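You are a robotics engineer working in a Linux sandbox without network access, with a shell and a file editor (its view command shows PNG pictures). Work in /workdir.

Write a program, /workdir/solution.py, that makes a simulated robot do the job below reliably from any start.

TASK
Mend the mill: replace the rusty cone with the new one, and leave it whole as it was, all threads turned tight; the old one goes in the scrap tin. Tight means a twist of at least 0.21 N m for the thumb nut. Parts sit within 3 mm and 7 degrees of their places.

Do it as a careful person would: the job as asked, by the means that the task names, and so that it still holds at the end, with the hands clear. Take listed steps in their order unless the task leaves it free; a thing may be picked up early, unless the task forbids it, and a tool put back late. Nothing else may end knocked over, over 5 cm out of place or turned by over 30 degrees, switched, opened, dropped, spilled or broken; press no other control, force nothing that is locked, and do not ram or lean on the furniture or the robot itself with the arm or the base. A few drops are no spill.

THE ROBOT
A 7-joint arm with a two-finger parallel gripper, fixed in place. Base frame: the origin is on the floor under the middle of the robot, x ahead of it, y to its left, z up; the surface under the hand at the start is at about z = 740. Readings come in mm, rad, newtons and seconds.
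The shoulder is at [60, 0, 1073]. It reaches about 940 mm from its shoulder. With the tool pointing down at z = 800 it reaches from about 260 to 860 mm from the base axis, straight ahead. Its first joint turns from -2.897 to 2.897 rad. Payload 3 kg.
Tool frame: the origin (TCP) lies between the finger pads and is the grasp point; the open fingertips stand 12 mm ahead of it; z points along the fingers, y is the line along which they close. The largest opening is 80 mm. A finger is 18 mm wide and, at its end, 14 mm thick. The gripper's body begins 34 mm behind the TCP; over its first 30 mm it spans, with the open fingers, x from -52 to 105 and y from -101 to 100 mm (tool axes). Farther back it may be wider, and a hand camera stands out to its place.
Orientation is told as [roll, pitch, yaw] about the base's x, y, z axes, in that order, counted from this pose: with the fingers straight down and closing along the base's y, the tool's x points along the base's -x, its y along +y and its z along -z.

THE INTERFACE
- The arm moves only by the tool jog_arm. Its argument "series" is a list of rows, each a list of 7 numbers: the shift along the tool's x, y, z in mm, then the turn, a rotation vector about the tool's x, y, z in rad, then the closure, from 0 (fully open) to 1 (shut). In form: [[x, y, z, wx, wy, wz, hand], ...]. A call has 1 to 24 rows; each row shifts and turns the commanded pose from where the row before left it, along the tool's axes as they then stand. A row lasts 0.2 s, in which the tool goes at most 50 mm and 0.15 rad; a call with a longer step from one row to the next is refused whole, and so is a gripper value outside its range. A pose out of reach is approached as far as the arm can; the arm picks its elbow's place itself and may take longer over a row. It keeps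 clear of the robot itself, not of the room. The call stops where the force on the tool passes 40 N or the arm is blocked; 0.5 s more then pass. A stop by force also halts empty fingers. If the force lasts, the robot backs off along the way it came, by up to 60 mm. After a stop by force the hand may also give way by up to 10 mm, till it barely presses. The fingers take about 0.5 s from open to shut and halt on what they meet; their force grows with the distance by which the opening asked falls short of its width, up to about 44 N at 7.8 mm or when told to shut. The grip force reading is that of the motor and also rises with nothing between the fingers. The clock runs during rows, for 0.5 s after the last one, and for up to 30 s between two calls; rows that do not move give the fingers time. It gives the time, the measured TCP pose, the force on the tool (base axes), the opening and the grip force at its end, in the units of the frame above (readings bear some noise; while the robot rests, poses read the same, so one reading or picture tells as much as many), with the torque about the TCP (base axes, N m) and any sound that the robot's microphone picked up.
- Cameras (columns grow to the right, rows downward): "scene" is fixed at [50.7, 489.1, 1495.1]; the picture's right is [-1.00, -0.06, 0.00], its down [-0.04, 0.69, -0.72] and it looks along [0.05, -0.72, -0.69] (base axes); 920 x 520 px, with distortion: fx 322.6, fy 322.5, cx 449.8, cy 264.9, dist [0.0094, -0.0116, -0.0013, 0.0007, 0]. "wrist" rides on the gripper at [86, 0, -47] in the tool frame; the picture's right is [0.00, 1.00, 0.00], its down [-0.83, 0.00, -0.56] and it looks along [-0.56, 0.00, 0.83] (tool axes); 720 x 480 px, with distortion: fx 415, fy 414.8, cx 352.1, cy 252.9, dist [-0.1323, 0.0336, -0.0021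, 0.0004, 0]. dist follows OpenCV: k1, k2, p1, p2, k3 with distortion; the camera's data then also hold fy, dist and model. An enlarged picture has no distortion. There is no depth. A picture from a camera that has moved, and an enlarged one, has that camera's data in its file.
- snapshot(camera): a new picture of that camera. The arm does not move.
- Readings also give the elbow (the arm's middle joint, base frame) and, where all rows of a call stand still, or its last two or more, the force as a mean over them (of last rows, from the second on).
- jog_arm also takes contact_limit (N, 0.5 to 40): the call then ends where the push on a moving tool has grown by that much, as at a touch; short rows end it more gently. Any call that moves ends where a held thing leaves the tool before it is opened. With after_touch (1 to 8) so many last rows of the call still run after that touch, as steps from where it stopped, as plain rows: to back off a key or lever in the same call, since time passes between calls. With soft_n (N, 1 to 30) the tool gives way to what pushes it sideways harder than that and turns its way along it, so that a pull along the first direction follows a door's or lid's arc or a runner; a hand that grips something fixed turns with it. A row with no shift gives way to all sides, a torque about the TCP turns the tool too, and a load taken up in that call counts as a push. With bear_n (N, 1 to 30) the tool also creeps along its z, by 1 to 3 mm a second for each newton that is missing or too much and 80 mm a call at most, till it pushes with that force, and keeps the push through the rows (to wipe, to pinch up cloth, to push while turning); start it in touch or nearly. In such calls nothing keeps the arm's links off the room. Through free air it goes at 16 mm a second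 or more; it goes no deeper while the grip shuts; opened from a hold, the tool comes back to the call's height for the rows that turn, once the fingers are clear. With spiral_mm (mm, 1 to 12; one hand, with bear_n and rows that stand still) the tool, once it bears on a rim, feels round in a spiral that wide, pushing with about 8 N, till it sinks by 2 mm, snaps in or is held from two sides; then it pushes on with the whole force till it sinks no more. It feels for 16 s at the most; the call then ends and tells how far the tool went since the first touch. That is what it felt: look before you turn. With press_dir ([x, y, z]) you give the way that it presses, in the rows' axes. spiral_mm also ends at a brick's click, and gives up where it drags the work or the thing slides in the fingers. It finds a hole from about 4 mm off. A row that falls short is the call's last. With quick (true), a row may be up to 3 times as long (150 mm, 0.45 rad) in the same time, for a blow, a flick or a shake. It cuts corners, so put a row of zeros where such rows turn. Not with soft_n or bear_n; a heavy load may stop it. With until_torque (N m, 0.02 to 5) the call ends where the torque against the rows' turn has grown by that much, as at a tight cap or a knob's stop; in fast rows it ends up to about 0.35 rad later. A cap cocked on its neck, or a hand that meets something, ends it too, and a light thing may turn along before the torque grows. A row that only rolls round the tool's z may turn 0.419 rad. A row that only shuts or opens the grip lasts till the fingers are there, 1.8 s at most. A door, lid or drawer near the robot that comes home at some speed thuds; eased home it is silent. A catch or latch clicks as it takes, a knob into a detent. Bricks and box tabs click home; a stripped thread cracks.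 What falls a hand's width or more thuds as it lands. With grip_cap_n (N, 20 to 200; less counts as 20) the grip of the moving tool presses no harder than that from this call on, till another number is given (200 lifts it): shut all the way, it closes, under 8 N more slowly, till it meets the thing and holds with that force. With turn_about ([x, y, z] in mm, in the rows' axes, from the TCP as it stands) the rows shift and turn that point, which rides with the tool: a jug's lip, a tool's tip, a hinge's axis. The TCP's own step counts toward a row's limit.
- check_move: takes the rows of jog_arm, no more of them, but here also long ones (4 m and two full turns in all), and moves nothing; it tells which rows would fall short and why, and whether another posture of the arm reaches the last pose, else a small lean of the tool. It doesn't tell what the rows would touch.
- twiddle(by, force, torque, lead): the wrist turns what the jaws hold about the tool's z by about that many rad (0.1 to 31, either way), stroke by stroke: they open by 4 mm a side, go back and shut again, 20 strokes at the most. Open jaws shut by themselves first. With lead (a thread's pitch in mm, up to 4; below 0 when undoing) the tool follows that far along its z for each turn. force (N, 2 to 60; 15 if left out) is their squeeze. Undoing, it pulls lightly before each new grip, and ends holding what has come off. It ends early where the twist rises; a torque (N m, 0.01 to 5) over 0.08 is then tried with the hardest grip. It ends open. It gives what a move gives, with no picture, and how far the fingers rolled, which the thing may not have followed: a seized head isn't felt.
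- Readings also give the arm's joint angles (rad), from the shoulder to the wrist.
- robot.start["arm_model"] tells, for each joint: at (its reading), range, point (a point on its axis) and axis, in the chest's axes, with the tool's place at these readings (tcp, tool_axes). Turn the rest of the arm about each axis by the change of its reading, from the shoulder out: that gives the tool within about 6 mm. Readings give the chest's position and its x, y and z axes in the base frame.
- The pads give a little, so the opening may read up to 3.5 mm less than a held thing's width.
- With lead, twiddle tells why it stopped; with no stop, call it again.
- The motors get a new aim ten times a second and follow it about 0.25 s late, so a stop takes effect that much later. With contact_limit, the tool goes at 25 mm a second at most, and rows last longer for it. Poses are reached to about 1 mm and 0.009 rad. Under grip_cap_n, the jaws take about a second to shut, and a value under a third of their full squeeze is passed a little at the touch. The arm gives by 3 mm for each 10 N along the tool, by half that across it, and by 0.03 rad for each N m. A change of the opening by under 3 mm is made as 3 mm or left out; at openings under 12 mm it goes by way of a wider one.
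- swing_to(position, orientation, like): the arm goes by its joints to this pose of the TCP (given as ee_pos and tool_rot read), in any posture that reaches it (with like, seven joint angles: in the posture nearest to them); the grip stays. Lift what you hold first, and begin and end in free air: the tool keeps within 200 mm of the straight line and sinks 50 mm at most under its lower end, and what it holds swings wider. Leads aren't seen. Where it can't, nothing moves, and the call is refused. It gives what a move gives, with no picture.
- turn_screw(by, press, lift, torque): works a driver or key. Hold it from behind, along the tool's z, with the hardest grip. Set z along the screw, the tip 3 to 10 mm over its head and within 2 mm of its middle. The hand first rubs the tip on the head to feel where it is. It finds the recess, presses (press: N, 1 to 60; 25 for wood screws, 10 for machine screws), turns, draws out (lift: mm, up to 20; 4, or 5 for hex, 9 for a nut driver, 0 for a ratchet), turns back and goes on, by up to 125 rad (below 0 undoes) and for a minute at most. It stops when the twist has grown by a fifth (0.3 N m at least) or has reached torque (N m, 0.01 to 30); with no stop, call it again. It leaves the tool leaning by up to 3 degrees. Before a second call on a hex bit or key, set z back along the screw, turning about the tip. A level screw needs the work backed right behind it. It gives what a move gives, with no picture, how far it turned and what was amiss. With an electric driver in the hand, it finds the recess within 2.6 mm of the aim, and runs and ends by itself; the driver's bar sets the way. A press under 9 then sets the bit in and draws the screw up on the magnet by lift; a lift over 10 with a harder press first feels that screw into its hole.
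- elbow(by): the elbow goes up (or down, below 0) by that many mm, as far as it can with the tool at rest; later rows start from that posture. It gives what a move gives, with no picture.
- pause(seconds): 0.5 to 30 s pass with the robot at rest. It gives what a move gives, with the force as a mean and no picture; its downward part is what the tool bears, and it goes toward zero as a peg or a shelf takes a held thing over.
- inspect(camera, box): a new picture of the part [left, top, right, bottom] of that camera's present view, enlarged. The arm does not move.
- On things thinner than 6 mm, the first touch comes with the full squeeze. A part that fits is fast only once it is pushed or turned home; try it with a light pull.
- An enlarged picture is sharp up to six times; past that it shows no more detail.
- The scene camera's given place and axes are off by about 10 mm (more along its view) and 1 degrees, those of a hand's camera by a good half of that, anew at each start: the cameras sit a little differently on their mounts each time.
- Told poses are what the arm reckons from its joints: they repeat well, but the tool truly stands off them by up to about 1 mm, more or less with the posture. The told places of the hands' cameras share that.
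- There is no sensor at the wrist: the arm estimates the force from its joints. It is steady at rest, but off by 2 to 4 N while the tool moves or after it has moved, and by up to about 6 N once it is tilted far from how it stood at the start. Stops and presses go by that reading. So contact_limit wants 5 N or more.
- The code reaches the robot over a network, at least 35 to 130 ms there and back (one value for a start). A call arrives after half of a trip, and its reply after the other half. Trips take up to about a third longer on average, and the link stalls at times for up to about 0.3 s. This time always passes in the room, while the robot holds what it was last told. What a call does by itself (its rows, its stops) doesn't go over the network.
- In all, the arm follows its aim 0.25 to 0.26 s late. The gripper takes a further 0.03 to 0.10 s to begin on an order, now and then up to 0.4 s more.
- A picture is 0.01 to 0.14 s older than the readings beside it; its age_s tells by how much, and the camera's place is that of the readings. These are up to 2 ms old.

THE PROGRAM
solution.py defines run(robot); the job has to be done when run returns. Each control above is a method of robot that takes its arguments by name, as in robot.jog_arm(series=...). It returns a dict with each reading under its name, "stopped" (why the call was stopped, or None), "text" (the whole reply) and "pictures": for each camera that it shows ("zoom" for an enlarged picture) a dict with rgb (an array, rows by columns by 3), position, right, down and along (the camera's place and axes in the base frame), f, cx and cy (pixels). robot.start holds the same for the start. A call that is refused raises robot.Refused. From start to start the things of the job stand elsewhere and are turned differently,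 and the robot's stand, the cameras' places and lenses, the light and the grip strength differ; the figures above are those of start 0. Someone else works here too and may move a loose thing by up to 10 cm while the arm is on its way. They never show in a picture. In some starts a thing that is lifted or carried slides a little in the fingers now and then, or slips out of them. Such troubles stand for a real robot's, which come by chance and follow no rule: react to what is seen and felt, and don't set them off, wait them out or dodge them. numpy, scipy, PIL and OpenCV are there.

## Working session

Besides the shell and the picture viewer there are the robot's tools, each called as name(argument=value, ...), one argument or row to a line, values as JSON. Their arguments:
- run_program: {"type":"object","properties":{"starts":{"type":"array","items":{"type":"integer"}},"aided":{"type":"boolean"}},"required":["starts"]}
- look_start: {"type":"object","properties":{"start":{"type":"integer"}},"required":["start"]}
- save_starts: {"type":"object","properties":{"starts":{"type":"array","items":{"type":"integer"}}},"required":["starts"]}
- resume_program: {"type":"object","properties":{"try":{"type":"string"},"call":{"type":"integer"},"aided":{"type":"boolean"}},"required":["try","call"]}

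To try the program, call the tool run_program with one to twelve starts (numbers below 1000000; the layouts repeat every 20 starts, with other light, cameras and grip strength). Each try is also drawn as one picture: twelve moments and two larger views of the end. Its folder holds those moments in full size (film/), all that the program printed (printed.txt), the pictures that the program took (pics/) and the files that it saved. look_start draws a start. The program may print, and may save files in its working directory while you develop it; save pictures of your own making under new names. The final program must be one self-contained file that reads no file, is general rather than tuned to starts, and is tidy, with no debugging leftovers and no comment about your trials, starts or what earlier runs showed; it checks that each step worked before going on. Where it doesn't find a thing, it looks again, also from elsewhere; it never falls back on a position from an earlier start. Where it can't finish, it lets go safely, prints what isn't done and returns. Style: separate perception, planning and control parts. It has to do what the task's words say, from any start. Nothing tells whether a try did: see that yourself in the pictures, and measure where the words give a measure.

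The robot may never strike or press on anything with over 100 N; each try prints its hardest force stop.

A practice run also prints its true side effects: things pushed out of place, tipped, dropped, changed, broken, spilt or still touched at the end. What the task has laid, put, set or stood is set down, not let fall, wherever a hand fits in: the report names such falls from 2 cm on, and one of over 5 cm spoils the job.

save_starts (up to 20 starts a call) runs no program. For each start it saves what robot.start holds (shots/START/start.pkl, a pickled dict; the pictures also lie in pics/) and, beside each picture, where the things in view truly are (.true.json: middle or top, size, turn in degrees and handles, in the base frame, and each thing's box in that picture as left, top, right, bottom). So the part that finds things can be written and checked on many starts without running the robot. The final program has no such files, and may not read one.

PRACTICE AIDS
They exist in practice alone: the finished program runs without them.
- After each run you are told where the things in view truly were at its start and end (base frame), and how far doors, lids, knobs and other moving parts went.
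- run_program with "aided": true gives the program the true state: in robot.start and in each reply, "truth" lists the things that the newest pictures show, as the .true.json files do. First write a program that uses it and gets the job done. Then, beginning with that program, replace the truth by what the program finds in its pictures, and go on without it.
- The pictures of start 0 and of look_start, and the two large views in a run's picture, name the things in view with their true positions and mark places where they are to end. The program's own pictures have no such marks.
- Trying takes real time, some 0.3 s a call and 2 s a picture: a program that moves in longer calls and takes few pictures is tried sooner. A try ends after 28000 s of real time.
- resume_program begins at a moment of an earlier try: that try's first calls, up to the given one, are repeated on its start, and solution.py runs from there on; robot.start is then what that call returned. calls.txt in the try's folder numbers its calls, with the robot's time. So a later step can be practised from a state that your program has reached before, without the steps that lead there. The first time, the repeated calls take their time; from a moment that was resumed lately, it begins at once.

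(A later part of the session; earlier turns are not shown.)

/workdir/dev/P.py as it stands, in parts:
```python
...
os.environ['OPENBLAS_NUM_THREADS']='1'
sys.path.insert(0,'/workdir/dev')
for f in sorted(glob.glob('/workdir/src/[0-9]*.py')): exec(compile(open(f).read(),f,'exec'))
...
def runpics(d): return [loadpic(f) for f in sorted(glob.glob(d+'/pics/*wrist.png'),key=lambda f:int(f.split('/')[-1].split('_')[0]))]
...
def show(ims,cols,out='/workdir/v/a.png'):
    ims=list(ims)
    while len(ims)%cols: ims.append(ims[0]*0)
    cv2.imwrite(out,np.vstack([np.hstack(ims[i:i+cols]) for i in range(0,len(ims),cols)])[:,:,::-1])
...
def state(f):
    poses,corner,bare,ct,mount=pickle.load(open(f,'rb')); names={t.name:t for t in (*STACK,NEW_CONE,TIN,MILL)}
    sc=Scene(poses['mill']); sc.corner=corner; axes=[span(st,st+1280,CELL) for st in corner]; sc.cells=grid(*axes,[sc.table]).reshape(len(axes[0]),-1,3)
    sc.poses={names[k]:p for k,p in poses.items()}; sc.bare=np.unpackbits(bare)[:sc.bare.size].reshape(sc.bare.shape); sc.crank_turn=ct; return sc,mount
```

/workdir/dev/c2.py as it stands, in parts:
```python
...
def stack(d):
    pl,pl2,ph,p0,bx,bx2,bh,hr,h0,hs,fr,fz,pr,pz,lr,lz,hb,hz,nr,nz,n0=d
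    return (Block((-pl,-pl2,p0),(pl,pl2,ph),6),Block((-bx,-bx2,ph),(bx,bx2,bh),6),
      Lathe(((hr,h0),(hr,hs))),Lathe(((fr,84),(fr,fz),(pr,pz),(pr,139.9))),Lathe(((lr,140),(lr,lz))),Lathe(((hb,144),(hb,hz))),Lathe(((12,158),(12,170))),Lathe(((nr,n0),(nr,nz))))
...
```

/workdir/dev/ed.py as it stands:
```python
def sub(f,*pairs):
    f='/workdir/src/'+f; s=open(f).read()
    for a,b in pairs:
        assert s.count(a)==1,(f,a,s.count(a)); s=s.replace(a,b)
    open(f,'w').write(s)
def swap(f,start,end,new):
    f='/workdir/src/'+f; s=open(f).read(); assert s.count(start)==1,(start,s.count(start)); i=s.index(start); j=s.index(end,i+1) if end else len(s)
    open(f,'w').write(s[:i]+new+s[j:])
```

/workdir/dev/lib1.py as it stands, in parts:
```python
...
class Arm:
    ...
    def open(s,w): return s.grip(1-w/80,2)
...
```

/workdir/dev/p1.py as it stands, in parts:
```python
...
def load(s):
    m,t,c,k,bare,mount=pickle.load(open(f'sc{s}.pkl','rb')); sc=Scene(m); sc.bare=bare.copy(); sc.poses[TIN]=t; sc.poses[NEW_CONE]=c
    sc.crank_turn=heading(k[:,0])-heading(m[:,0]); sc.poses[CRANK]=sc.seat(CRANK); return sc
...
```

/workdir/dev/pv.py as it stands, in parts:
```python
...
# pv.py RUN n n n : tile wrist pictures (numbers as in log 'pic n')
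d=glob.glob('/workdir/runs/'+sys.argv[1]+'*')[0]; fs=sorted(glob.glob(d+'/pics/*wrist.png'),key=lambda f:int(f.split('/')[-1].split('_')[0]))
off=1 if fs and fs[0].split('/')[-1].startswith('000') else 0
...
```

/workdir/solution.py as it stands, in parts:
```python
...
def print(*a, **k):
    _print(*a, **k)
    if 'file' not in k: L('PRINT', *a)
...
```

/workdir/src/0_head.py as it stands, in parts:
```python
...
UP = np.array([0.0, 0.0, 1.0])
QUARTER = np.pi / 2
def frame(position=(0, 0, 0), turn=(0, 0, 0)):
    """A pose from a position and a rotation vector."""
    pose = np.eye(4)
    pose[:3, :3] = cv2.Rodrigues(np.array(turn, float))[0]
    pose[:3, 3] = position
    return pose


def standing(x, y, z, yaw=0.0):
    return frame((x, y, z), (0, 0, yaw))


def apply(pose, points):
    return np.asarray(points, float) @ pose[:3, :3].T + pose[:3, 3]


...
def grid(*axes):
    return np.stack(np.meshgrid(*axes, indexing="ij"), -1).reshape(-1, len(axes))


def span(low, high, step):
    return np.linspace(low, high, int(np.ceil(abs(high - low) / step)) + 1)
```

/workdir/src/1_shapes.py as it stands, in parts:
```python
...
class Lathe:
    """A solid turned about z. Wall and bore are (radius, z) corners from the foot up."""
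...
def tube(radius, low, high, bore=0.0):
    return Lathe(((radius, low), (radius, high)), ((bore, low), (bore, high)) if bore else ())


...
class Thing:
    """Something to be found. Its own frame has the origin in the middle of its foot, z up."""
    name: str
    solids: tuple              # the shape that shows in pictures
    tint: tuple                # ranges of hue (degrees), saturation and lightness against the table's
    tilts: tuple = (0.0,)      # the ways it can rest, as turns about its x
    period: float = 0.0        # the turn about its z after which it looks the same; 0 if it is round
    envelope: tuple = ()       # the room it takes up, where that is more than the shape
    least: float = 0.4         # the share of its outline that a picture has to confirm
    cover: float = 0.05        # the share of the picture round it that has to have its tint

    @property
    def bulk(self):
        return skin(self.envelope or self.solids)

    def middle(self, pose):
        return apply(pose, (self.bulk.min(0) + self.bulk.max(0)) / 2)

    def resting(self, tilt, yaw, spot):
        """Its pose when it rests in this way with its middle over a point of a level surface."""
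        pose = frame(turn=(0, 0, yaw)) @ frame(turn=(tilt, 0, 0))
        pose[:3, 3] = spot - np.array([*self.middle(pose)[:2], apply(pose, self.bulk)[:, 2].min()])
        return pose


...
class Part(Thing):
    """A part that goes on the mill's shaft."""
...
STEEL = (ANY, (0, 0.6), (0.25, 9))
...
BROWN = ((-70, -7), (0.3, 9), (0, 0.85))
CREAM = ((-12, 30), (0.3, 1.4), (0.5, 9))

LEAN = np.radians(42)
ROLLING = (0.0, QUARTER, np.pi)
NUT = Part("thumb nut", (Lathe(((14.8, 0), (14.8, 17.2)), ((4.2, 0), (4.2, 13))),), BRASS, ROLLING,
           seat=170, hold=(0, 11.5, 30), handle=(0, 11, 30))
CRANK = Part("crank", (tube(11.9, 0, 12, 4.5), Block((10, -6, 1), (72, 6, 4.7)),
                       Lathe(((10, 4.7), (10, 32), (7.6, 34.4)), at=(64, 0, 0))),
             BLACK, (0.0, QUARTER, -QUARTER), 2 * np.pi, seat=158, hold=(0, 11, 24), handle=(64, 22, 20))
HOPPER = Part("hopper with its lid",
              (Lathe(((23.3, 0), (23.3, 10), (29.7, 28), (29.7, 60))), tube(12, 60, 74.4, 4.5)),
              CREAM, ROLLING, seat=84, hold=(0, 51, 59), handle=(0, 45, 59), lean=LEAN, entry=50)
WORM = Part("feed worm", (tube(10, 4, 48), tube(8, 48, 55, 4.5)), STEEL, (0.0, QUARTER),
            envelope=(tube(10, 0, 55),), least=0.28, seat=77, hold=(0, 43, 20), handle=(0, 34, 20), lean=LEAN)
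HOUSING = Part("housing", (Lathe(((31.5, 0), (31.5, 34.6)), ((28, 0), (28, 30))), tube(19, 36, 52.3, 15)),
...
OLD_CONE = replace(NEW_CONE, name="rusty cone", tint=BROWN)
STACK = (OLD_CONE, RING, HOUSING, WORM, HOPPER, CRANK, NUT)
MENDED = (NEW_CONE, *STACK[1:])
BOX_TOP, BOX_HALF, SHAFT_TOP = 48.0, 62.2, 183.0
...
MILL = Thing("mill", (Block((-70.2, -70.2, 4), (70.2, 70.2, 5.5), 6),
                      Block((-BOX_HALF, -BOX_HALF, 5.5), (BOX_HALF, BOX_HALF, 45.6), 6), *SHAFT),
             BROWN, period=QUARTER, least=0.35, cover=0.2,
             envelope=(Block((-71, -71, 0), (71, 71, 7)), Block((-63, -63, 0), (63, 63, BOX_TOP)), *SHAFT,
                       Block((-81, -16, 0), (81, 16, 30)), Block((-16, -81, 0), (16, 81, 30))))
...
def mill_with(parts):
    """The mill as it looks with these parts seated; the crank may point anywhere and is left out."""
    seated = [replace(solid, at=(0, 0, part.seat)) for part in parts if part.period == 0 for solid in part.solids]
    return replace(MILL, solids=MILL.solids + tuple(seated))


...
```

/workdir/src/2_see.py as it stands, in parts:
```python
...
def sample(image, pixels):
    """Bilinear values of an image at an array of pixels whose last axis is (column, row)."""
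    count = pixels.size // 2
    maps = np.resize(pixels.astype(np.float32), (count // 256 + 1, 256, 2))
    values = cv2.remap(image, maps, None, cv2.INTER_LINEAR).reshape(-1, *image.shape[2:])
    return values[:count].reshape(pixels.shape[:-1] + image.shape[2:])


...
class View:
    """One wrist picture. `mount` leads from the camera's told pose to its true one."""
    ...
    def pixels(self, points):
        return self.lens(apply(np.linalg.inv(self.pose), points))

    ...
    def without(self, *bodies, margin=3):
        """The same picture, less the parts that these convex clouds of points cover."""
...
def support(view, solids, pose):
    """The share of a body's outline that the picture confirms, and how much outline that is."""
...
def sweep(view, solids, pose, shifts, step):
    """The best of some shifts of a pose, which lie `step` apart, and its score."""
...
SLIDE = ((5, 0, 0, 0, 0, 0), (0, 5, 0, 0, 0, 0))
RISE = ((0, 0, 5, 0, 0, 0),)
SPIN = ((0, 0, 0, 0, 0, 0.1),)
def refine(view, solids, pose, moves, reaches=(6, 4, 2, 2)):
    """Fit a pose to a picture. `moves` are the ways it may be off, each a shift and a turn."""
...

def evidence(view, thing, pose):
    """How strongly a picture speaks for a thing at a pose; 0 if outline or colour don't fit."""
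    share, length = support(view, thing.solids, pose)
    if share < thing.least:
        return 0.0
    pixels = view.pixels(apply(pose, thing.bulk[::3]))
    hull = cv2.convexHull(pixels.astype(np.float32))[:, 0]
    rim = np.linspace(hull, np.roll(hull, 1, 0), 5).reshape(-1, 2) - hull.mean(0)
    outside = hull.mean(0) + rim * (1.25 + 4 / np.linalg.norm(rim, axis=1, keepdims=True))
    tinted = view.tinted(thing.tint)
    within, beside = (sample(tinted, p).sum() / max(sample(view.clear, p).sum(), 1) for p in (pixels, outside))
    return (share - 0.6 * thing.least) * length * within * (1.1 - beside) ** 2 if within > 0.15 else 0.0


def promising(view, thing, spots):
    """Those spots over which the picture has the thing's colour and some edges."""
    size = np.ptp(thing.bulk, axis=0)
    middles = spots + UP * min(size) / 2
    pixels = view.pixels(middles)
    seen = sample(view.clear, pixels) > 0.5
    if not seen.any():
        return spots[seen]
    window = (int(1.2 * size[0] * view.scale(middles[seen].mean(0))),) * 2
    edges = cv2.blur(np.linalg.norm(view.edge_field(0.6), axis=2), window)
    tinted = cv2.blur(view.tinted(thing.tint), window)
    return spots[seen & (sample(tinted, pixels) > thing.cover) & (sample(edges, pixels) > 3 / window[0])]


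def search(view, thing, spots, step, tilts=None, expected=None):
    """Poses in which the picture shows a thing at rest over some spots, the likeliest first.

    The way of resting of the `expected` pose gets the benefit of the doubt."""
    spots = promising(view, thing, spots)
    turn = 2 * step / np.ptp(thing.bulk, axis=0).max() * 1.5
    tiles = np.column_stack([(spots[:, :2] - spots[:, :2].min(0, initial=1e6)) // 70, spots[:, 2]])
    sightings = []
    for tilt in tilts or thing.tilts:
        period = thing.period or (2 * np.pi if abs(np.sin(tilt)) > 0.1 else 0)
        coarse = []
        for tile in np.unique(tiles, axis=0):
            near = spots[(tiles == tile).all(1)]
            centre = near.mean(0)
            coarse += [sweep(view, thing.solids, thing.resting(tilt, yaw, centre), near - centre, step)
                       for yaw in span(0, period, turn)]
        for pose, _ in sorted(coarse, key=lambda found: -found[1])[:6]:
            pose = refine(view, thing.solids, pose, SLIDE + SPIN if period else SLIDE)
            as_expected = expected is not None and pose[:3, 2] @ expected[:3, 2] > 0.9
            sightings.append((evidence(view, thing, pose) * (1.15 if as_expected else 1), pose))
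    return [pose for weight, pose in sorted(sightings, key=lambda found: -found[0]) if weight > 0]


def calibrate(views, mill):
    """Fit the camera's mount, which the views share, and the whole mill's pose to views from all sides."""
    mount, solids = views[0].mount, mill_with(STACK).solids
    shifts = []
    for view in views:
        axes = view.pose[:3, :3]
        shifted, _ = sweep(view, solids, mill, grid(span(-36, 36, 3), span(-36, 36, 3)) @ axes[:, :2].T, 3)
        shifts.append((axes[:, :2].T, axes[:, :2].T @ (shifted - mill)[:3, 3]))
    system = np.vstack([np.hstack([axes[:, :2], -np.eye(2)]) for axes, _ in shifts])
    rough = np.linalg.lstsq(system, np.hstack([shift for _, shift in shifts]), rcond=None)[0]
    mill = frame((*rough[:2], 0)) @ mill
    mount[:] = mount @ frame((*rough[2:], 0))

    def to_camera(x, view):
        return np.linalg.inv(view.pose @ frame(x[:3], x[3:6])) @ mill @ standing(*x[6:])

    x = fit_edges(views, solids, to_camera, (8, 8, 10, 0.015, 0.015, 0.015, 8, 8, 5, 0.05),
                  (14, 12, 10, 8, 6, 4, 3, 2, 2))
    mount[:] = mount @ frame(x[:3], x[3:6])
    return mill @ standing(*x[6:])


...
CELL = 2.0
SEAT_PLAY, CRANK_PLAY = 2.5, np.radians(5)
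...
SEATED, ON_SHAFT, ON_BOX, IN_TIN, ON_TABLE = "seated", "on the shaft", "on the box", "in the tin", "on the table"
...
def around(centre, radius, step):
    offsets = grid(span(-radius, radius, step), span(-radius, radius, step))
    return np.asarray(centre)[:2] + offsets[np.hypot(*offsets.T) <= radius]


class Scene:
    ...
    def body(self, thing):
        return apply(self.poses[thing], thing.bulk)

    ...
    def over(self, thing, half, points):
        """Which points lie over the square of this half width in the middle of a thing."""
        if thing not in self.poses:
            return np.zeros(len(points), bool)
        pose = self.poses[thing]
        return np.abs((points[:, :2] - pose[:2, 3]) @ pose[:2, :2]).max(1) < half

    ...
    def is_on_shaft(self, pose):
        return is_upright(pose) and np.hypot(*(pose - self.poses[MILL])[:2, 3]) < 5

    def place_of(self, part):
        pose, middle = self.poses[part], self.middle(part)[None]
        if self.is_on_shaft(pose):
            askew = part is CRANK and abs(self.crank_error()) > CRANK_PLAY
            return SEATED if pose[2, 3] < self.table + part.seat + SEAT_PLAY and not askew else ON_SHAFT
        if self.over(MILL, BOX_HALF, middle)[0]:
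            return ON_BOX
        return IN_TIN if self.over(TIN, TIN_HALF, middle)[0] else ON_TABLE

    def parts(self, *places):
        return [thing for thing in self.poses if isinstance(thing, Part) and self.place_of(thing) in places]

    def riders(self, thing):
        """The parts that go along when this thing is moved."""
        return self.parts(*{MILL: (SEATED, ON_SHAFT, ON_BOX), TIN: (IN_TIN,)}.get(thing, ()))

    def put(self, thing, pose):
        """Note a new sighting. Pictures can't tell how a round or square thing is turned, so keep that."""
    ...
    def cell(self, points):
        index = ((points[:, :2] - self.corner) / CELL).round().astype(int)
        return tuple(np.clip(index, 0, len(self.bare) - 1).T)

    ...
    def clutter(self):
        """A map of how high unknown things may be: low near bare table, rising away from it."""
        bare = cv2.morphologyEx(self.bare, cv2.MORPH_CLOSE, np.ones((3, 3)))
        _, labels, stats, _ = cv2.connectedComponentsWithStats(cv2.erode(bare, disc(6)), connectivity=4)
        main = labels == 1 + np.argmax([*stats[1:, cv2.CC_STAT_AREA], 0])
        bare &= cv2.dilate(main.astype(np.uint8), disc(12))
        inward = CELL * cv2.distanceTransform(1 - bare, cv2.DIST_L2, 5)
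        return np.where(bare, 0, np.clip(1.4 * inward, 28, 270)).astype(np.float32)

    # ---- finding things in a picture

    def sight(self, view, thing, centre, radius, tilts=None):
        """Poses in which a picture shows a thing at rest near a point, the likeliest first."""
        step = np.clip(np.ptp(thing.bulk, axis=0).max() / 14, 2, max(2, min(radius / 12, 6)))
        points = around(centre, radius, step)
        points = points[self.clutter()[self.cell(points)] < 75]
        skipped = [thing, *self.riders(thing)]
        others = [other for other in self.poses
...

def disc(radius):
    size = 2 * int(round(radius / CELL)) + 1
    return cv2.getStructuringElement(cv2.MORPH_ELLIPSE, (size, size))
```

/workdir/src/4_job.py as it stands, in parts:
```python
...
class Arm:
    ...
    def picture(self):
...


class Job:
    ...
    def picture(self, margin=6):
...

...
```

View /workdir/v/a.png

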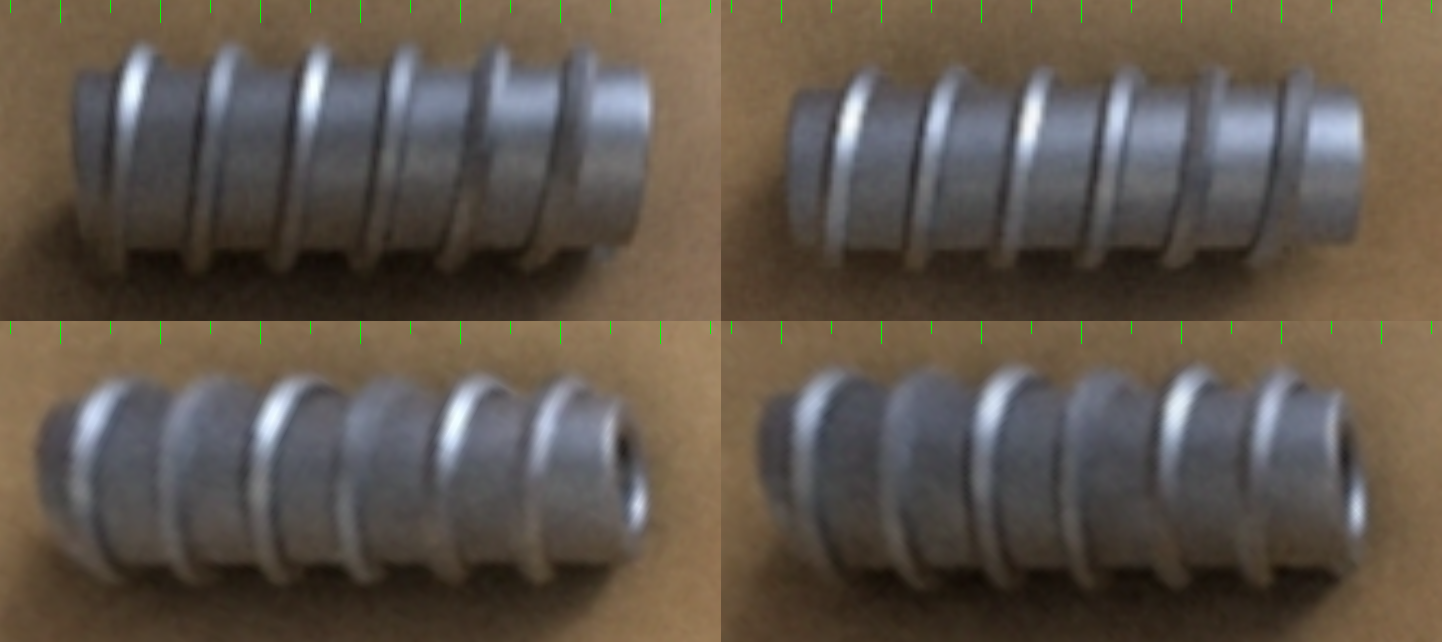

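```bash
cd /workdir; for d in runs/027_*; do echo $d $(stat -c %y $d/solution.py $d/state27.pkl $d/log.txt $d/film.png 2>/dev/null | cut -c12-19); done; ls shots/0/pics; python3 -c "
import json;d=json.load(open([f for f in __import__('glob').glob('/workdir/shots/0/pics/*scene*true*')][0]));print(str(d)[:900])"; awk '$1>598 && $1<640' runs/027_start1/log.txt | cut -c1-190;  awk '$1>352 && $1<385' runs/027_start7/log.txt | cut -c1-190
```

```text
runs/027_start1 10:50:00 10:51:45 11:19:47 00:00:00
runs/027_start4 10:49:43 10:51:42 12:10:05 00:00:00
runs/027_start5 10:49:43 10:51:44 11:20:32 00:00:00
runs/027_start7 10:49:58 10:51:49 11:19:02 00:00:00
runs/027_start8 10:49:43 10:51:47 11:43:09 00:00:00
runs/027_start9 10:49:42 10:51:31 11:17:38 00:00:00
000_scene.json
000_scene.png
000_scene.true.json
000_wrist.json
000_wrist.png
000_wrist.true.json
{'time_s': 0.0, 'things': [{'name': 'cone', 'centre': [734.0, 110.0, 752.0], 'size': [40.0, 40.0, 24.0], 'yaw': 167.0, 'tilt': 0, 'foot_top_z': [740.0, 764.0], 'box': [188, 355, 207, 371]}, {'name': 'mill housing', 'centre': [660.0, 225.0, 814.0], 'size': [63.0, 63.0, 52.0], 'yaw': -90.0, 'tilt': 0, 'foot_top_z': [788.0, 840.0], 'box': [161, 380, 204, 416]}, {'name': 'seed hopper', 'centre': [660.0, 225.0, 852.0], 'size': [59.0, 59.0, 56.0], 'yaw': -90.0, 'tilt': 0, 'foot_top_z': [824.0, 880.0], 'box': [148, 371, 190, 405]}, {'name': 'hopper lid', 'centre': [660.0, 225.0, 886.0], 'size': [59.0, 59.0, 24.0], 'yaw': -90.0, 'tilt': 0, 'foot_top_z': [874.0, 898.0], 'box': [143, 367, 179, 396]}, {'name': 'mill crank', 'centre': [660.0, 194.0, 915.0], 'size': [86.0, 24.0, 34.0], 'yaw': -90.0, 'tilt': 0, 'foot_top_z': [898.0, 932.0], 'box': [149, 337, 182, 383]}, {'name': 'thumb nut', 'centre':
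 599.8 #256      . jog_arm 2 {'grip_cap_n': 200.0} [349.0, 298.2, 847.9] [0.011, 0.728, 2.349] F [0.8, 1.1, 2.5] w 71.5 g 0.1   
 601.3 #258      . jog_arm 4  [399.2, 247.5, 801.0] [0.011, 0.728, 2.349] F [-1.6, 0.9, 2.1] w 71.5 g 0.1   
 602.9 #259      . jog_arm 5 {'contact_limit': 9.0} [399.0, 247.9, 783.5] [0.011, 0.728, 2.349] F [0.5, 1.2, 3.6] w 71.5 g 0.0   
 604.3 #260      . jog_arm 4 {'contact_limit': 9.0} [398.8, 247.4, 774.6] [0.0, 0.731, 2.351] F [-0.7, 1.8, 2.0] w 71.5 g 0.1   
 607.0 #261      . jog_arm 2 {'grip_cap_n': 30.0} [398.8, 247.4, 774.6] [0.0, 0.731, 2.351] F [-0.6, 1.8, 1.9] w 0.0 g 0.2   
 607.0 #261 PRINT Trying again: the fingers missed the grinding ring.
 607.0 #261 == recover
 609.1 #262      . pause 0 {'seconds': 1.5} [398.8, 247.4, 774.6] [0.0, 0.731, 2.351] F [-0.9, 2.0, 2.1] w 0.0 g 0.1   
 610.2 #263      . jog_arm 2 {'grip_cap_n': 200.0} [398.8, 247.4, 774.6] [0.0, 0.731, 2.351] F [-0.9, 1.8, 2.1] w 14.0 g 0.0   
 611.9 #264      . jog_arm 5 {'contact_limit': 14.0} [398.9, 247.0, 793.2] [-0.002, 0.731, 2.351] F [0.1, 1.0, 1.1] w 14.0 g 0.1   
 611.9 #264 == take grinding ring seated
 613.5 #266      . jog_arm 4  [348.0, 298.6, 845.8] [-0.004, 0.731, 2.342] F [0.7, 0.8, 1.8] w 14.0 g 0.1   
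 613.5 #267   confirm grinding ring False pic 48 [400.3 246.4 740. ] sup -0.00 on the table err [-43.7  27.4   0. ] tilt 0/0 yaw -107.0/74
 613.5 #267 == find grinding ring
 620.2 #269      . jog_arm 24  [482.8, 165.0, 1018.5] [0.002, 0.731, -0.775] F [-0.6, -0.9, 1.2] w 14.0 g 0.0   
 621.0 #270      . jog_arm 1  [482.8, 165.1, 1018.5] [0.004, 0.731, -0.773] F [-0.1, -1.2, 1.4] w 14.0 g 0.0   
 627.4 #273      . jog_arm 10  [476.4, 225.7, 886.4] [0.005, 0.365, 0.231] F [-0.8, 0.5, 1.9] w 14.0 g 0.0   
 627.4 #274   confirm grinding ring True pic 50 [444.5 219.1 740. ] sup 0.92 on the table err [0.5 0.1 0. ] tilt 0/0 yaw -107.0/0
 633.5 #276      . jog_arm 20  [380.0, 255.8, 845.7] [-0.007, 0.733, 2.617] F [-1.0, 0.9, 1.7] w 14.0 g 0.1   
 633.5 #277   confirm grinding ring True pic 51 [444.  218.9 740. ] sup 0.89 on the table err [-0.  -0.1  0. ] tilt 0/0 yaw -107.0/0
 636.1 #278      . jog_arm 2 {'grip_cap_n': 200.0} [380.1, 255.7, 845.6] [-0.007, 0.733, 2.615] F [-0.9, 0.8, 1.4] w 72.0 g 0.1   
 638.1 #280      . jog_arm 6  [442.5, 218.8, 799.2] [-0.002, 0.735, -3.14] F [-1.1, 1.6, 2.2] w 72.0 g 0.0   
 639.6 #281      . jog_arm 5 {'contact_limit': 9.0} [442.7, 218.9, 782.0] [-0.002, 0.735, -3.14] F [-0.3, 1.0, 3.8] w 72.0 g 0.0   
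 352.2 #91      . jog_arm 4 {'contact_limit': 9.0} [710.6, 122.9, 877.1] [-0.005, 0.736, -1.313] F [-3.6, -1.5, 1.3] w 76.8 g 0.0   
 354.0 #92      . jog_arm 2 {'grip_cap_n': 30.0} [710.7, 122.9, 877.2] [-0.003, 0.737, -1.31] F [-3.6, -1.6, 1.3] w 58.1 g 25.5   
 354.0 #93   held hopper with its lid pic 19 moved [0.1 0.4 0.2] sup 0.77 err [ 0.5  0.2 -0.1] tilt 0/0 yaw -90.0/90 | nominal err [ 0.2 -0.2 -0. ] 
 357.4 #94      . jog_arm 24 {'contact_limit': 14.0} [711.3, 122.9, 938.5] [-0.002, 0.737, -1.309] F [-2.4, -1.7, 1.0] w 37.9 g 0.0 stopped in row 13: the held thing left the tool; the comma
 357.4 #94 PRINT Trying again: the arm was stopped in row 13: the held thing left the tool; the commanded pose is now the measured one.
 357.4 #94 == recover
 359.4 #95      . pause 0 {'seconds': 1.5} [711.1, 123.0, 938.2] [-0.002, 0.737, -1.309] F [-2.2, -1.4, 0.5] w 0.0 g 27.4   
 360.7 #96      . jog_arm 2 {'grip_cap_n': 200.0} [711.1, 123.0, 938.2] [-0.002, 0.737, -1.309] F [-2.2, -1.4, 0.5] w 13.9 g 0.1   
 362.1 #97      . jog_arm 4 {'contact_limit': 14.0} [711.0, 123.2, 950.1] [-0.002, 0.737, -1.309] F [-2.3, -1.0, 1.2] w 13.9 g 0.2   
 362.1 #97 == take hopper with its lid on the table
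 362.1 #97 == find hopper with its lid
 364.5 #99      . jog_arm 7  [669.7, 232.6, 1051.0] [0.0, -0.005, -1.211] F [-1.3, -1.5, 0.2] w 13.9 g 0.0   
 376.4 #102      . jog_arm 9  [693.3, 128.1, 997.4] [0.002, 0.0, -0.211] F [-0.6, -1.0, -0.3] w 13.9 g 0.1   
 376.4 #103   confirm hopper with its lid True pic 21 [710.  124.8 823.9] sup 0.62 seated err [ 1.  -0.2 -0.1] tilt 0/0 yaw -88.0/90
 379.3 #105      . jog_arm 8  [696.5, 148.1, 1015.5] [0.002, -0.002, -1.045] F [-1.4, -1.6, -0.4] w 13.9 g 0.0   
 379.3 #106   confirm mill True pic 22 [709.6 125.1 739.9] sup 0.72 90.1 
 379.3 #106   confirm hopper with its lid True pic 22 [709.6 125.1 823.9] sup 0.62 seated err [ 0.6  0.1 -0.1] tilt 0/0 yaw -88.0/90
 381.3 #107      . jog_arm 2 {'grip_cap_n': 200.0} [696.5, 148.0, 1015.5] [0.002, -0.002, -1.045] F [-1.4, -1.5, -0.3] w 77.0 g 0.1   
 383.6 #109      . jog_arm 7  [710.7, 122.9, 911.6] [0.002, 0.733, -1.309] F [-1.5, -2.1, 0.5] w 77.0 g 0.1   
```

```bash
cd /workdir; cat > /tmp/w.py <<'EOF'
import sys; sys.path.insert(0,'/workdir/dev')
from P import *
pics=runpics('/workdir/runs/027_start5'); sc,mount=state(sorted(glob.glob('/workdir/runs/027_start5/state*.pkl'))[0])
for n in (24,25,26,34,35):
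    out=[]
    for chroma in (0,1):
      for r in (8,8.4,9):
        v=View(pics[n],mount)
        if chroma: v.lab=cv2.GaussianBlur(v.lab*np.float32([0.15,1.5,1.5]),(0,0),0.7)
        W=replace(WORM,solids=(tube(r,0,55,4.5),)); p=W.resting(QUARTER,np.radians(-134),np.array([513.7,275.6,740.]))
        p=refine(v,W.solids,p,SLIDE+SPIN); out.append('%.2f %s'%(support(v,W.solids,p)[0],(W.middle(p)[:2]-(513.7,275.6)).round(1)))
    print(n,*out)
# lid tint
for run,n,c in (('027_start5',25,(501,164.5,800)),('027_start5',24,(501,164.5,800)),('027_start4',59,(480,165,800)),('027_start4',58,(480,165,800))):
    pics=runpics('/workdir/runs/'+run); sc,mount=state(sorted(glob.glob(f'/workdir/runs/{run}/state*.pkl'))[0]); v=View(pics[n],mount)
    a=span(0,6.28,0.2); P=np.array(c)+np.stack([22*np.cos(a),22*np.sin(a),0*a],1); px=v.pixels(P)
    print(run,n,[np.percentile(sample(ch.astype(np.float32),px),[15,50,85]).round(2) for ch in v.colours])
# hopper mouth
pics=runpics('/workdir/runs/027_start4'); v=View(pics[67],mount)
for r in (25,25.5,26,26.5,27,27.5): 
    s=(Lathe(((29.7,50),(29.7,56)),((r,50),(r,56))),); p=refine(v,s,standing(659.5,122.7,824.4),SLIDE); print(r,round(support(v,s,p)[0],2),end='; ')
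EOF
python3 /tmp/w.py; grep -v '     \. ' runs/027_start8/log.txt | awk '$1>965 && $1<1003' | cut -c1-200
```

```text
24 0.60 [-0.7 -0.7] 0.63 [-0.5 -0.8] 0.57 [-0.6 -0.7] 0.57 [0.5 0.1] 0.57 [ 0.4 -0.2] 0.57 [ 0.9 -0.2]
25 0.38 [ 0.2 -0.2] 0.40 [0.2 0.4] 0.41 [0.6 0.8] 0.42 [1.1 0.5] 0.42 [1.  0.1] 0.37 [0.4 0.8]
26 0.33 [ 0.1 -0.2] 0.31 [0.3 0. ] 0.31 [0.9 0.6] 0.33 [ 0.1 -0. ] 0.31 [-0.1 -0.3] 0.27 [-0.6 -0.8]
34 0.39 [ 0.2 -0.2] 0.41 [0.3 0.2] 0.40 [0.7 0.7] 0.36 [ 0.4 -0.2] 0.34 [0. 0.] 0.37 [0.7 0.8]
35 0.39 [-0.1 -0.9] 0.36 [ 0.2 -0.6] 0.35 [ 0.6 -0.2] 0.40 [-0.1 -0.9] 0.34 [-0.4 -1.2] 0.34 [ 0.6 -0.2]
027_start5 25 [array([-6.49, -5.35, -3.81]), array([1.13, 1.19, 1.25]), array([0.76, 0.83, 0.93])]
027_start5 24 [array([-5.52, -2.93, -0.66]), array([1.04, 1.1 , 1.15]), array([0.6 , 0.76, 0.85])]
027_start4 59 [array([-9.05, -7.53, -2.43]), array([0.92, 1.02, 1.11]), array([0.67, 0.84, 0.92])]
027_start4 58 [array([-6.99, -5.65, -2.85]), array([1.08, 1.13, 1.21]), array([0.62, 0.85, 0.91])]
25 0.82; 25.5 0.89; 26 0.93; 26.5 0.95; 27 0.91; 27.5 0.81;  970.4 #401   confirm mill True pic 66 [659.4 225.1 739.9] sup 0.76 90.4 
 970.4 #401   confirm thumb nut True pic 66 [659.4 225.1 909.9] sup 0.75 seated err [-0.6  0.1 -0.1] tilt 0/0 yaw -11.0/90
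 970.4 #401 == review
 973.7 #404   confirm rusty cone True pic 67 [711.  447.5 743.9] sup 0.82 in the tin err [-0.  -0.5 -0.1] tilt 0/0 yaw -103.0/76
 978.1 #407   confirm mill True pic 68 [659.7 225.7 739.9] sup 0.78 90.4 
 978.1 #407   confirm crank False pic 68 [659.7 225.7 897.9] sup 0.36 seated err [ 1.2 -2.  -3.7] tilt 0/6 yaw -94.0/-91
 978.1 #407 == find crank
 999.6 #414   confirm crank True pic 70 [702.3 390.5 755.8] sup 0.43 in the tin err [  27.1  226.4 -159.2] tilt 0/90 yaw -94.0/148
 999.6 #414   crank error -122.9
 999.6 #414 == bring thumb nut on the table
 999.6 #414 == take thumb nut on the table
```

```bash
cd /workdir; cp -r src /tmp/src_a; cat > /tmp/e2.py <<'EOF'
import sys; sys.path.insert(0,'/workdir/dev')
from ed import *
sub('1_shapes.py',
('''    cover: float = 0.05        # the share of the picture round it that has to have its tint
''','''    cover: float = 0.05        # the share of the picture round it that has to have its tint
    lying: tuple = ()          # the shape that shows when it lies on its side, where that is another

    def shape(self, pose):
        return self.lying if self.lying and abs(pose[2, 2]) < 0.5 else self.solids
'''),
('''CREAM = ((-12, 30), (0.3, 1.4), (0.5, 9))
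''','''CREAM = ((-12, 30), (0.3, 1.4), (0.5, 9))
BEECH = ((-16, 4), (0.6, 1.5), (0.35, 9))
'''),
('''(0.0, QUARTER, -QUARTER), 2 * np.pi, seat=158, hold=(0, 11, 24), handle=(64, 22, 20))''',
 '''(0.0, QUARTER, -QUARTER), 2 * np.pi, least=0.35,
             seat=158, hold=(0, 11, 24), handle=(64, 22, 20))'''),
('''HOPPER = Part("hopper with its lid",
              (Lathe(((23.3, 0), (23.3, 10), (29.7, 28), (29.7, 60))), tube(12, 60, 74.4, 4.5)),
              CREAM, ROLLING, seat=84, hold=(0, 51, 59), handle=(0, 45, 59), lean=LEAN, entry=50)
''','''LID = Part("lid", (tube(25.8, 0, 6, 4.5), tube(29.6, 6, 10), tube(12, 10, 24.3, 4.5)), BEECH,
           (0.0, np.pi, np.pi - 0.68), seat=134, hold=(0, 21, 24), handle=(0, 21, 24))
HOPPER = Part("hopper", (Lathe(((23.3, 0), (23.3, 10), (29.7, 28), (29.7, 56)), ((19.8, 0), (26.4, 28), (26.4, 56))),),
              CREAM, ROLLING, seat=84, hold=(0, 49, 59), handle=(0, 42, 59), lean=LEAN)
'''),
('''            envelope=(tube(10, 0, 55),), least=0.28, seat=77''','''            envelope=(tube(10, 0, 55),), least=0.28, lying=(tube(8.2, 0, 55, 4.5),),
            seat=77'''),
('WORM, HOPPER, CRANK, NUT)','WORM, HOPPER, LID, CRANK, NUT)'))

swap('2_see.py','def evidence(','def promising','''def marks(view, thing, pose):
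    """The share of a thing's outline that a picture confirms at a pose, and the weight of that sighting.

    The weight grows with the confirmed outline and with how well the thing's tint stands out there."""
    share, length = support(view, thing.shape(pose), pose)
    pixels = view.pixels(apply(pose, thing.bulk[::3]))
    hull = cv2.convexHull(pixels.astype(np.float32))[:, 0]
    rim = np.linspace(hull, np.roll(hull, 1, 0), 5).reshape(-1, 2) - hull.mean(0)
    outside = hull.mean(0) + rim * (1.25 + 4 / (np.linalg.norm(rim, axis=1, keepdims=True) + 1e-6))
    tinted = view.tinted(thing.tint)
    within, beside = (sample(tinted, p).sum() / max(sample(view.clear, p).sum(), 1) for p in (pixels, outside))
    if within < 0.15:
        return 0.0, 0.0
    return share, (share - 0.6 * thing.least) * length * within * (1.2 - beside) ** 2


def evidence(view, thing, pose):
    """How strongly a picture speaks for a thing at a pose; 0 if outline or colour don't fit."""
    share, weight = marks(view, thing, pose)
    return weight if share >= thing.least else 0.0


def settle(view, thing, pose, reaches=(6, 4, 2, 2)):
    """Fit the pose of a thing at rest to a picture."""
    is_round = thing.period == 0 and abs(pose[2, 2]) > 0.99
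    return refine(view, thing.shape(pose), pose, SLIDE if is_round else SLIDE + SPIN, reaches)


''')
swap('2_see.py','def search(','def calibrate','''def guesses(view, thing, spots, step, tilts=None, count=6):
    """Poses at rest over some spots that suit a picture's edges best, a few for each way of resting."""
    spots = promising(view, thing, spots)
    turn = 2 * step / np.ptp(thing.bulk, axis=0).max() * 1.5
    tiles = np.column_stack([(spots[:, :2] - spots[:, :2].min(0, initial=1e6)) // 70, spots[:, 2]])
    for tilt in tilts or thing.tilts:
        coarse = []
        for tile in np.unique(tiles, axis=0):
            near = spots[(tiles == tile).all(1)]
            for yaw in span(0, thing.period or (2 * np.pi if abs(np.sin(tilt)) > 0.1 else 0), turn):
                pose = thing.resting(tilt, yaw, near.mean(0))
                coarse.append(sweep(view, thing.shape(pose), pose, near - near.mean(0), step))
        for pose, _ in sorted(coarse, key=lambda found: -found[1])[:count]:
            yield settle(view, thing, pose)


def search(view, thing, spots, step):
    """Poses in which a picture shows a thing upright over some spots, the likeliest first."""
    sightings = [(evidence(view, thing, pose), pose) for pose in guesses(view, thing, spots, step, (0.0,))]
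    return [pose for weight, pose in sorted(sightings, key=lambda found: -found[0]) if weight > 0]


''')
swap('2_see.py','    # ---- finding things in a picture','def disc(','''    # ---- finding things in pictures

    def looks(self, thing):
        return mill_with(self.parts(SEATED)) if thing is MILL else thing

    def alone(self, view, thing):
        """A picture less the known things that could be mistaken for this one, or hide it."""
        others = set(self.poses) - {thing, *self.riders(thing)}
        return view.without(*(self.body(other) for other in others if not self.is_seated(other)
                              and (isinstance(other, Part) or other.tint is thing.tint is STEEL
                                   and not isinstance(thing, Part))))

    def spots(self, thing, centre, radius, step):
        """Points of the surfaces near a centre on which a thing may rest."""
        points = around(centre, radius, step)
        points = points[self.clutter()[self.cell(points)] < 75]
        levels = self.levels(points) if isinstance(thing, Part) else np.full(len(points), self.table)
        return np.column_stack([points, levels])

    def sight(self, view, thing, centre, radius):
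        """Poses in which a picture shows a thing upright near a point, the likeliest first."""
        step = np.clip(np.ptp(thing.bulk, axis=0).max() / 14, 2, 6)
        return search(self.alone(view, thing), self.looks(thing), self.spots(thing, centre, radius, step), step)

    def locate(self, views, thing):
        """Note where several pictures agree that a thing stands upright on the table."""
        sightings = [(evidence(view, thing, pose), index, pose) for index, view in enumerate(views)
                     for pose in self.sight(view, thing, self.middle(MILL), 480)]
        best = 0.0
        for weight, index, pose in sightings:
            seconds = {other: second for second, other, near in sightings
                       if other != index and np.linalg.norm((near - pose)[:3, 3]) < 6}
            if seconds and weight + sum(seconds.values()) > best:
                best, self.poses[thing] = weight + sum(seconds.values()), pose

    def without_parts(self, view):
        return view.without(*(self.body(thing) for thing in self.poses if isinstance(thing, Part)), margin=7)

    def changes(self, view, before, thing):
        """Points where a thing may lie that an earlier picture from the same place doesn't show."""
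        views = self.without_parts(view), before
        pixels = [each.pixels(self.cells) for each in views]
        seen = np.all([sample(each.clear, at) > 0.99 for each, at in zip(views, pixels)], 0)
        now, then = (unshaded(sample(each.lab, at)) for each, at in zip(views, pixels))
        change = np.min([np.linalg.norm(now - np.roll(then, shift, (0, 1)), axis=2)
                         for shift in grid((-1, 0, 1), (-1, 0, 1))], 0)
        changed = cv2.morphologyEx(np.uint8(seen & (change > 7)), cv2.MORPH_CLOSE, disc(6))
        count, labels = cv2.connectedComponents(cv2.morphologyEx(changed, cv2.MORPH_OPEN, disc(3)))
        eye, half = view.pose[:3, 3], np.ptp(thing.bulk, axis=0).min() / 2
        found = []
        for blob in (labels == label for label in range(1, count)):
            ray = self.cells[blob].mean(0) - eye
            low, high = (eye + ray * (1 + (level + half) / ray[2]) for level in (0, BOX_TOP))
            point = high if self.over(MILL, BOX_HALF, high[None])[0] else low
            if blob.sum() * CELL ** 2 > 120 and self.clutter()[self.cell(point[None])][0] < 75:
                found.append((change[blob].sum(), point))
        return [point for _, point in sorted(found, key=lambda entry: -entry[0])]

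    def fit_crank(self, view, start):
        return refine(view, CRANK.solids, start, SPIN + ((0, 0, 0, *0.1 * start[:3, 1]),), (10, 8, 6, 4, 2, 2))

    def shaft_guesses(self, view, part):
        """Poses on the shaft that suit a picture: the crank may point anywhere and sag, the others may be stuck."""
        seat = self.seat(part)
        if part is not CRANK:
            lifts = span(4, min(SHAFT_TOP - part.seat, 36), 1)[:, None] * UP
            return [seat, sweep(view, part.solids, seat, lifts, 1)[0]]
        starts = [seat @ frame(turn=(0, 0, yaw)) @ frame(turn=(0, sag, 0))
                  for yaw in span(0, 2 * np.pi, 0.07) for sag in (0, 0.12)]
        return [max((sweep(view, CRANK.solids, start, np.zeros((1, 3)), 3) for start in starts),
                    key=lambda found: found[1])[0]]

    def fit(self, view, thing, pose):
        """The pose near this one that suits a picture best."""
        if not isinstance(thing, Part):
            return settle(view, self.looks(thing), pose, (8, 6, 4, 2, 2))
        if not self.is_on_shaft(pose):
            return settle(view, thing, pose)
        if thing is CRANK:
            return self.fit_crank(view, pose)
        return refine(view, thing.solids, pose, RISE, (3, 2, 2))

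    def recognise(self, views, thing, spot):
        """Note the pose of a thing near a spot that pictures from several sides agree on; False if none."""
        looks, size = self.looks(thing), np.ptp(thing.bulk, axis=0).max()
        views = [self.alone(view, thing) for view in views]
        if isinstance(thing, Part) and self.is_on_shaft(frame(spot)):
            poses = [pose for view in views for pose in self.shaft_guesses(view, thing)]
        else:
            step = np.clip(size / 22, 2, 6)
            spots = self.spots(thing, spot, 20 + size / 3, step)
            poses = [pose for view in views for pose in guesses(view, looks, spots, step, count=2)]
        best, found = 0.0, None
        for pose in poses:
            fits = [self.fit(view, thing, pose) for view in views]
            shares, weights = np.array([marks(view, looks, fit) for view, fit in zip(views, fits)]).T
            middles = np.array([thing.middle(fit) for fit in fits])
            strays = np.linalg.norm(middles - np.median(middles, 0), axis=1)
            weight = np.sum(weights * np.exp(-(strays / 3) ** 2))
            if self.is_on_shaft(pose) and pose[2, 3] > self.seat(thing)[2, 3] + SEAT_PLAY:
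                weight *= 0.6
            if np.median(shares) > 0.9 * thing.least and weight > best:
                best, found = weight, central(thing, fits)
        if found is not None:
            self.put(thing, found)
        return found is not None

    def confirm(self, view, thing):
        """Bring a thing's pose up to date from a close picture; False unless it is about as expected."""
        view, looks, before = self.alone(view, thing), self.looks(thing), self.poses[thing]
        starts = [before]
        if not (isinstance(thing, Part) and self.is_on_shaft(before)):
            shifts = np.pad(around((0, 0), 8, 1.5), ((0, 0), (0, 1)))
            starts.append(sweep(view, looks.shape(before), before, shifts, 1.5)[0])
        pose = max((self.fit(view, thing, start) for start in starts), key=lambda fit: evidence(view, looks, fit))
        if evidence(view, looks, pose) == 0 or abs(pose[2, 3] - before[2, 3]) > SEAT_PLAY:
            return False
        self.put(thing, pose)
        return True


def central(thing, poses):
    """That one of some poses which lies nearest to the others."""
    points = np.array([apply(pose, thing.bulk[::20]) for pose in poses])
    return poses[np.argmin(np.linalg.norm(points[:, None] - points, axis=3).sum((1, 2)))]


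def unshaded(lab):
    """An image of colour and of local contrast, in which soft shadows hardly show."""
    light = lab[..., :1] + 16
    contrast = np.log(light[..., 0]) - cv2.GaussianBlur(np.log(light[..., 0]), (0, 0), 4)
    return np.dstack([70 * lab[..., 1:] / light, 50 * contrast])


''')
sub('2_see.py',
('''    def place_of(self, part):
''','''    def is_seated(self, thing):
        return thing in self.parts(SEATED)

    def place_of(self, part):
'''),
('''return SEATED if pose[2, 3] < self.table + part.seat + SEAT_PLAY and not askew else ON_SHAFT''',
 '''return SEATED if abs(pose[2, 3] - self.table - part.seat) < SEAT_PLAY and not askew else ON_SHAFT'''))
EOF
python3 /tmp/e2.py; grep -n "note_crank\|candidates\|follow(\|sight_on_shaft\|sight_crank" src/*.py
```

```text
src/4_job.py:47:    def can_follow(self, corners):
src/4_job.py:156:        if corners is None or not self.arm.can_follow(corners):
src/4_job.py:215:        scene.note_crank(close)
src/4_job.py:235:                    if any(self.check_sighting(thing, pose) for pose in scene.candidates(self.look(), thing, spot)):
```

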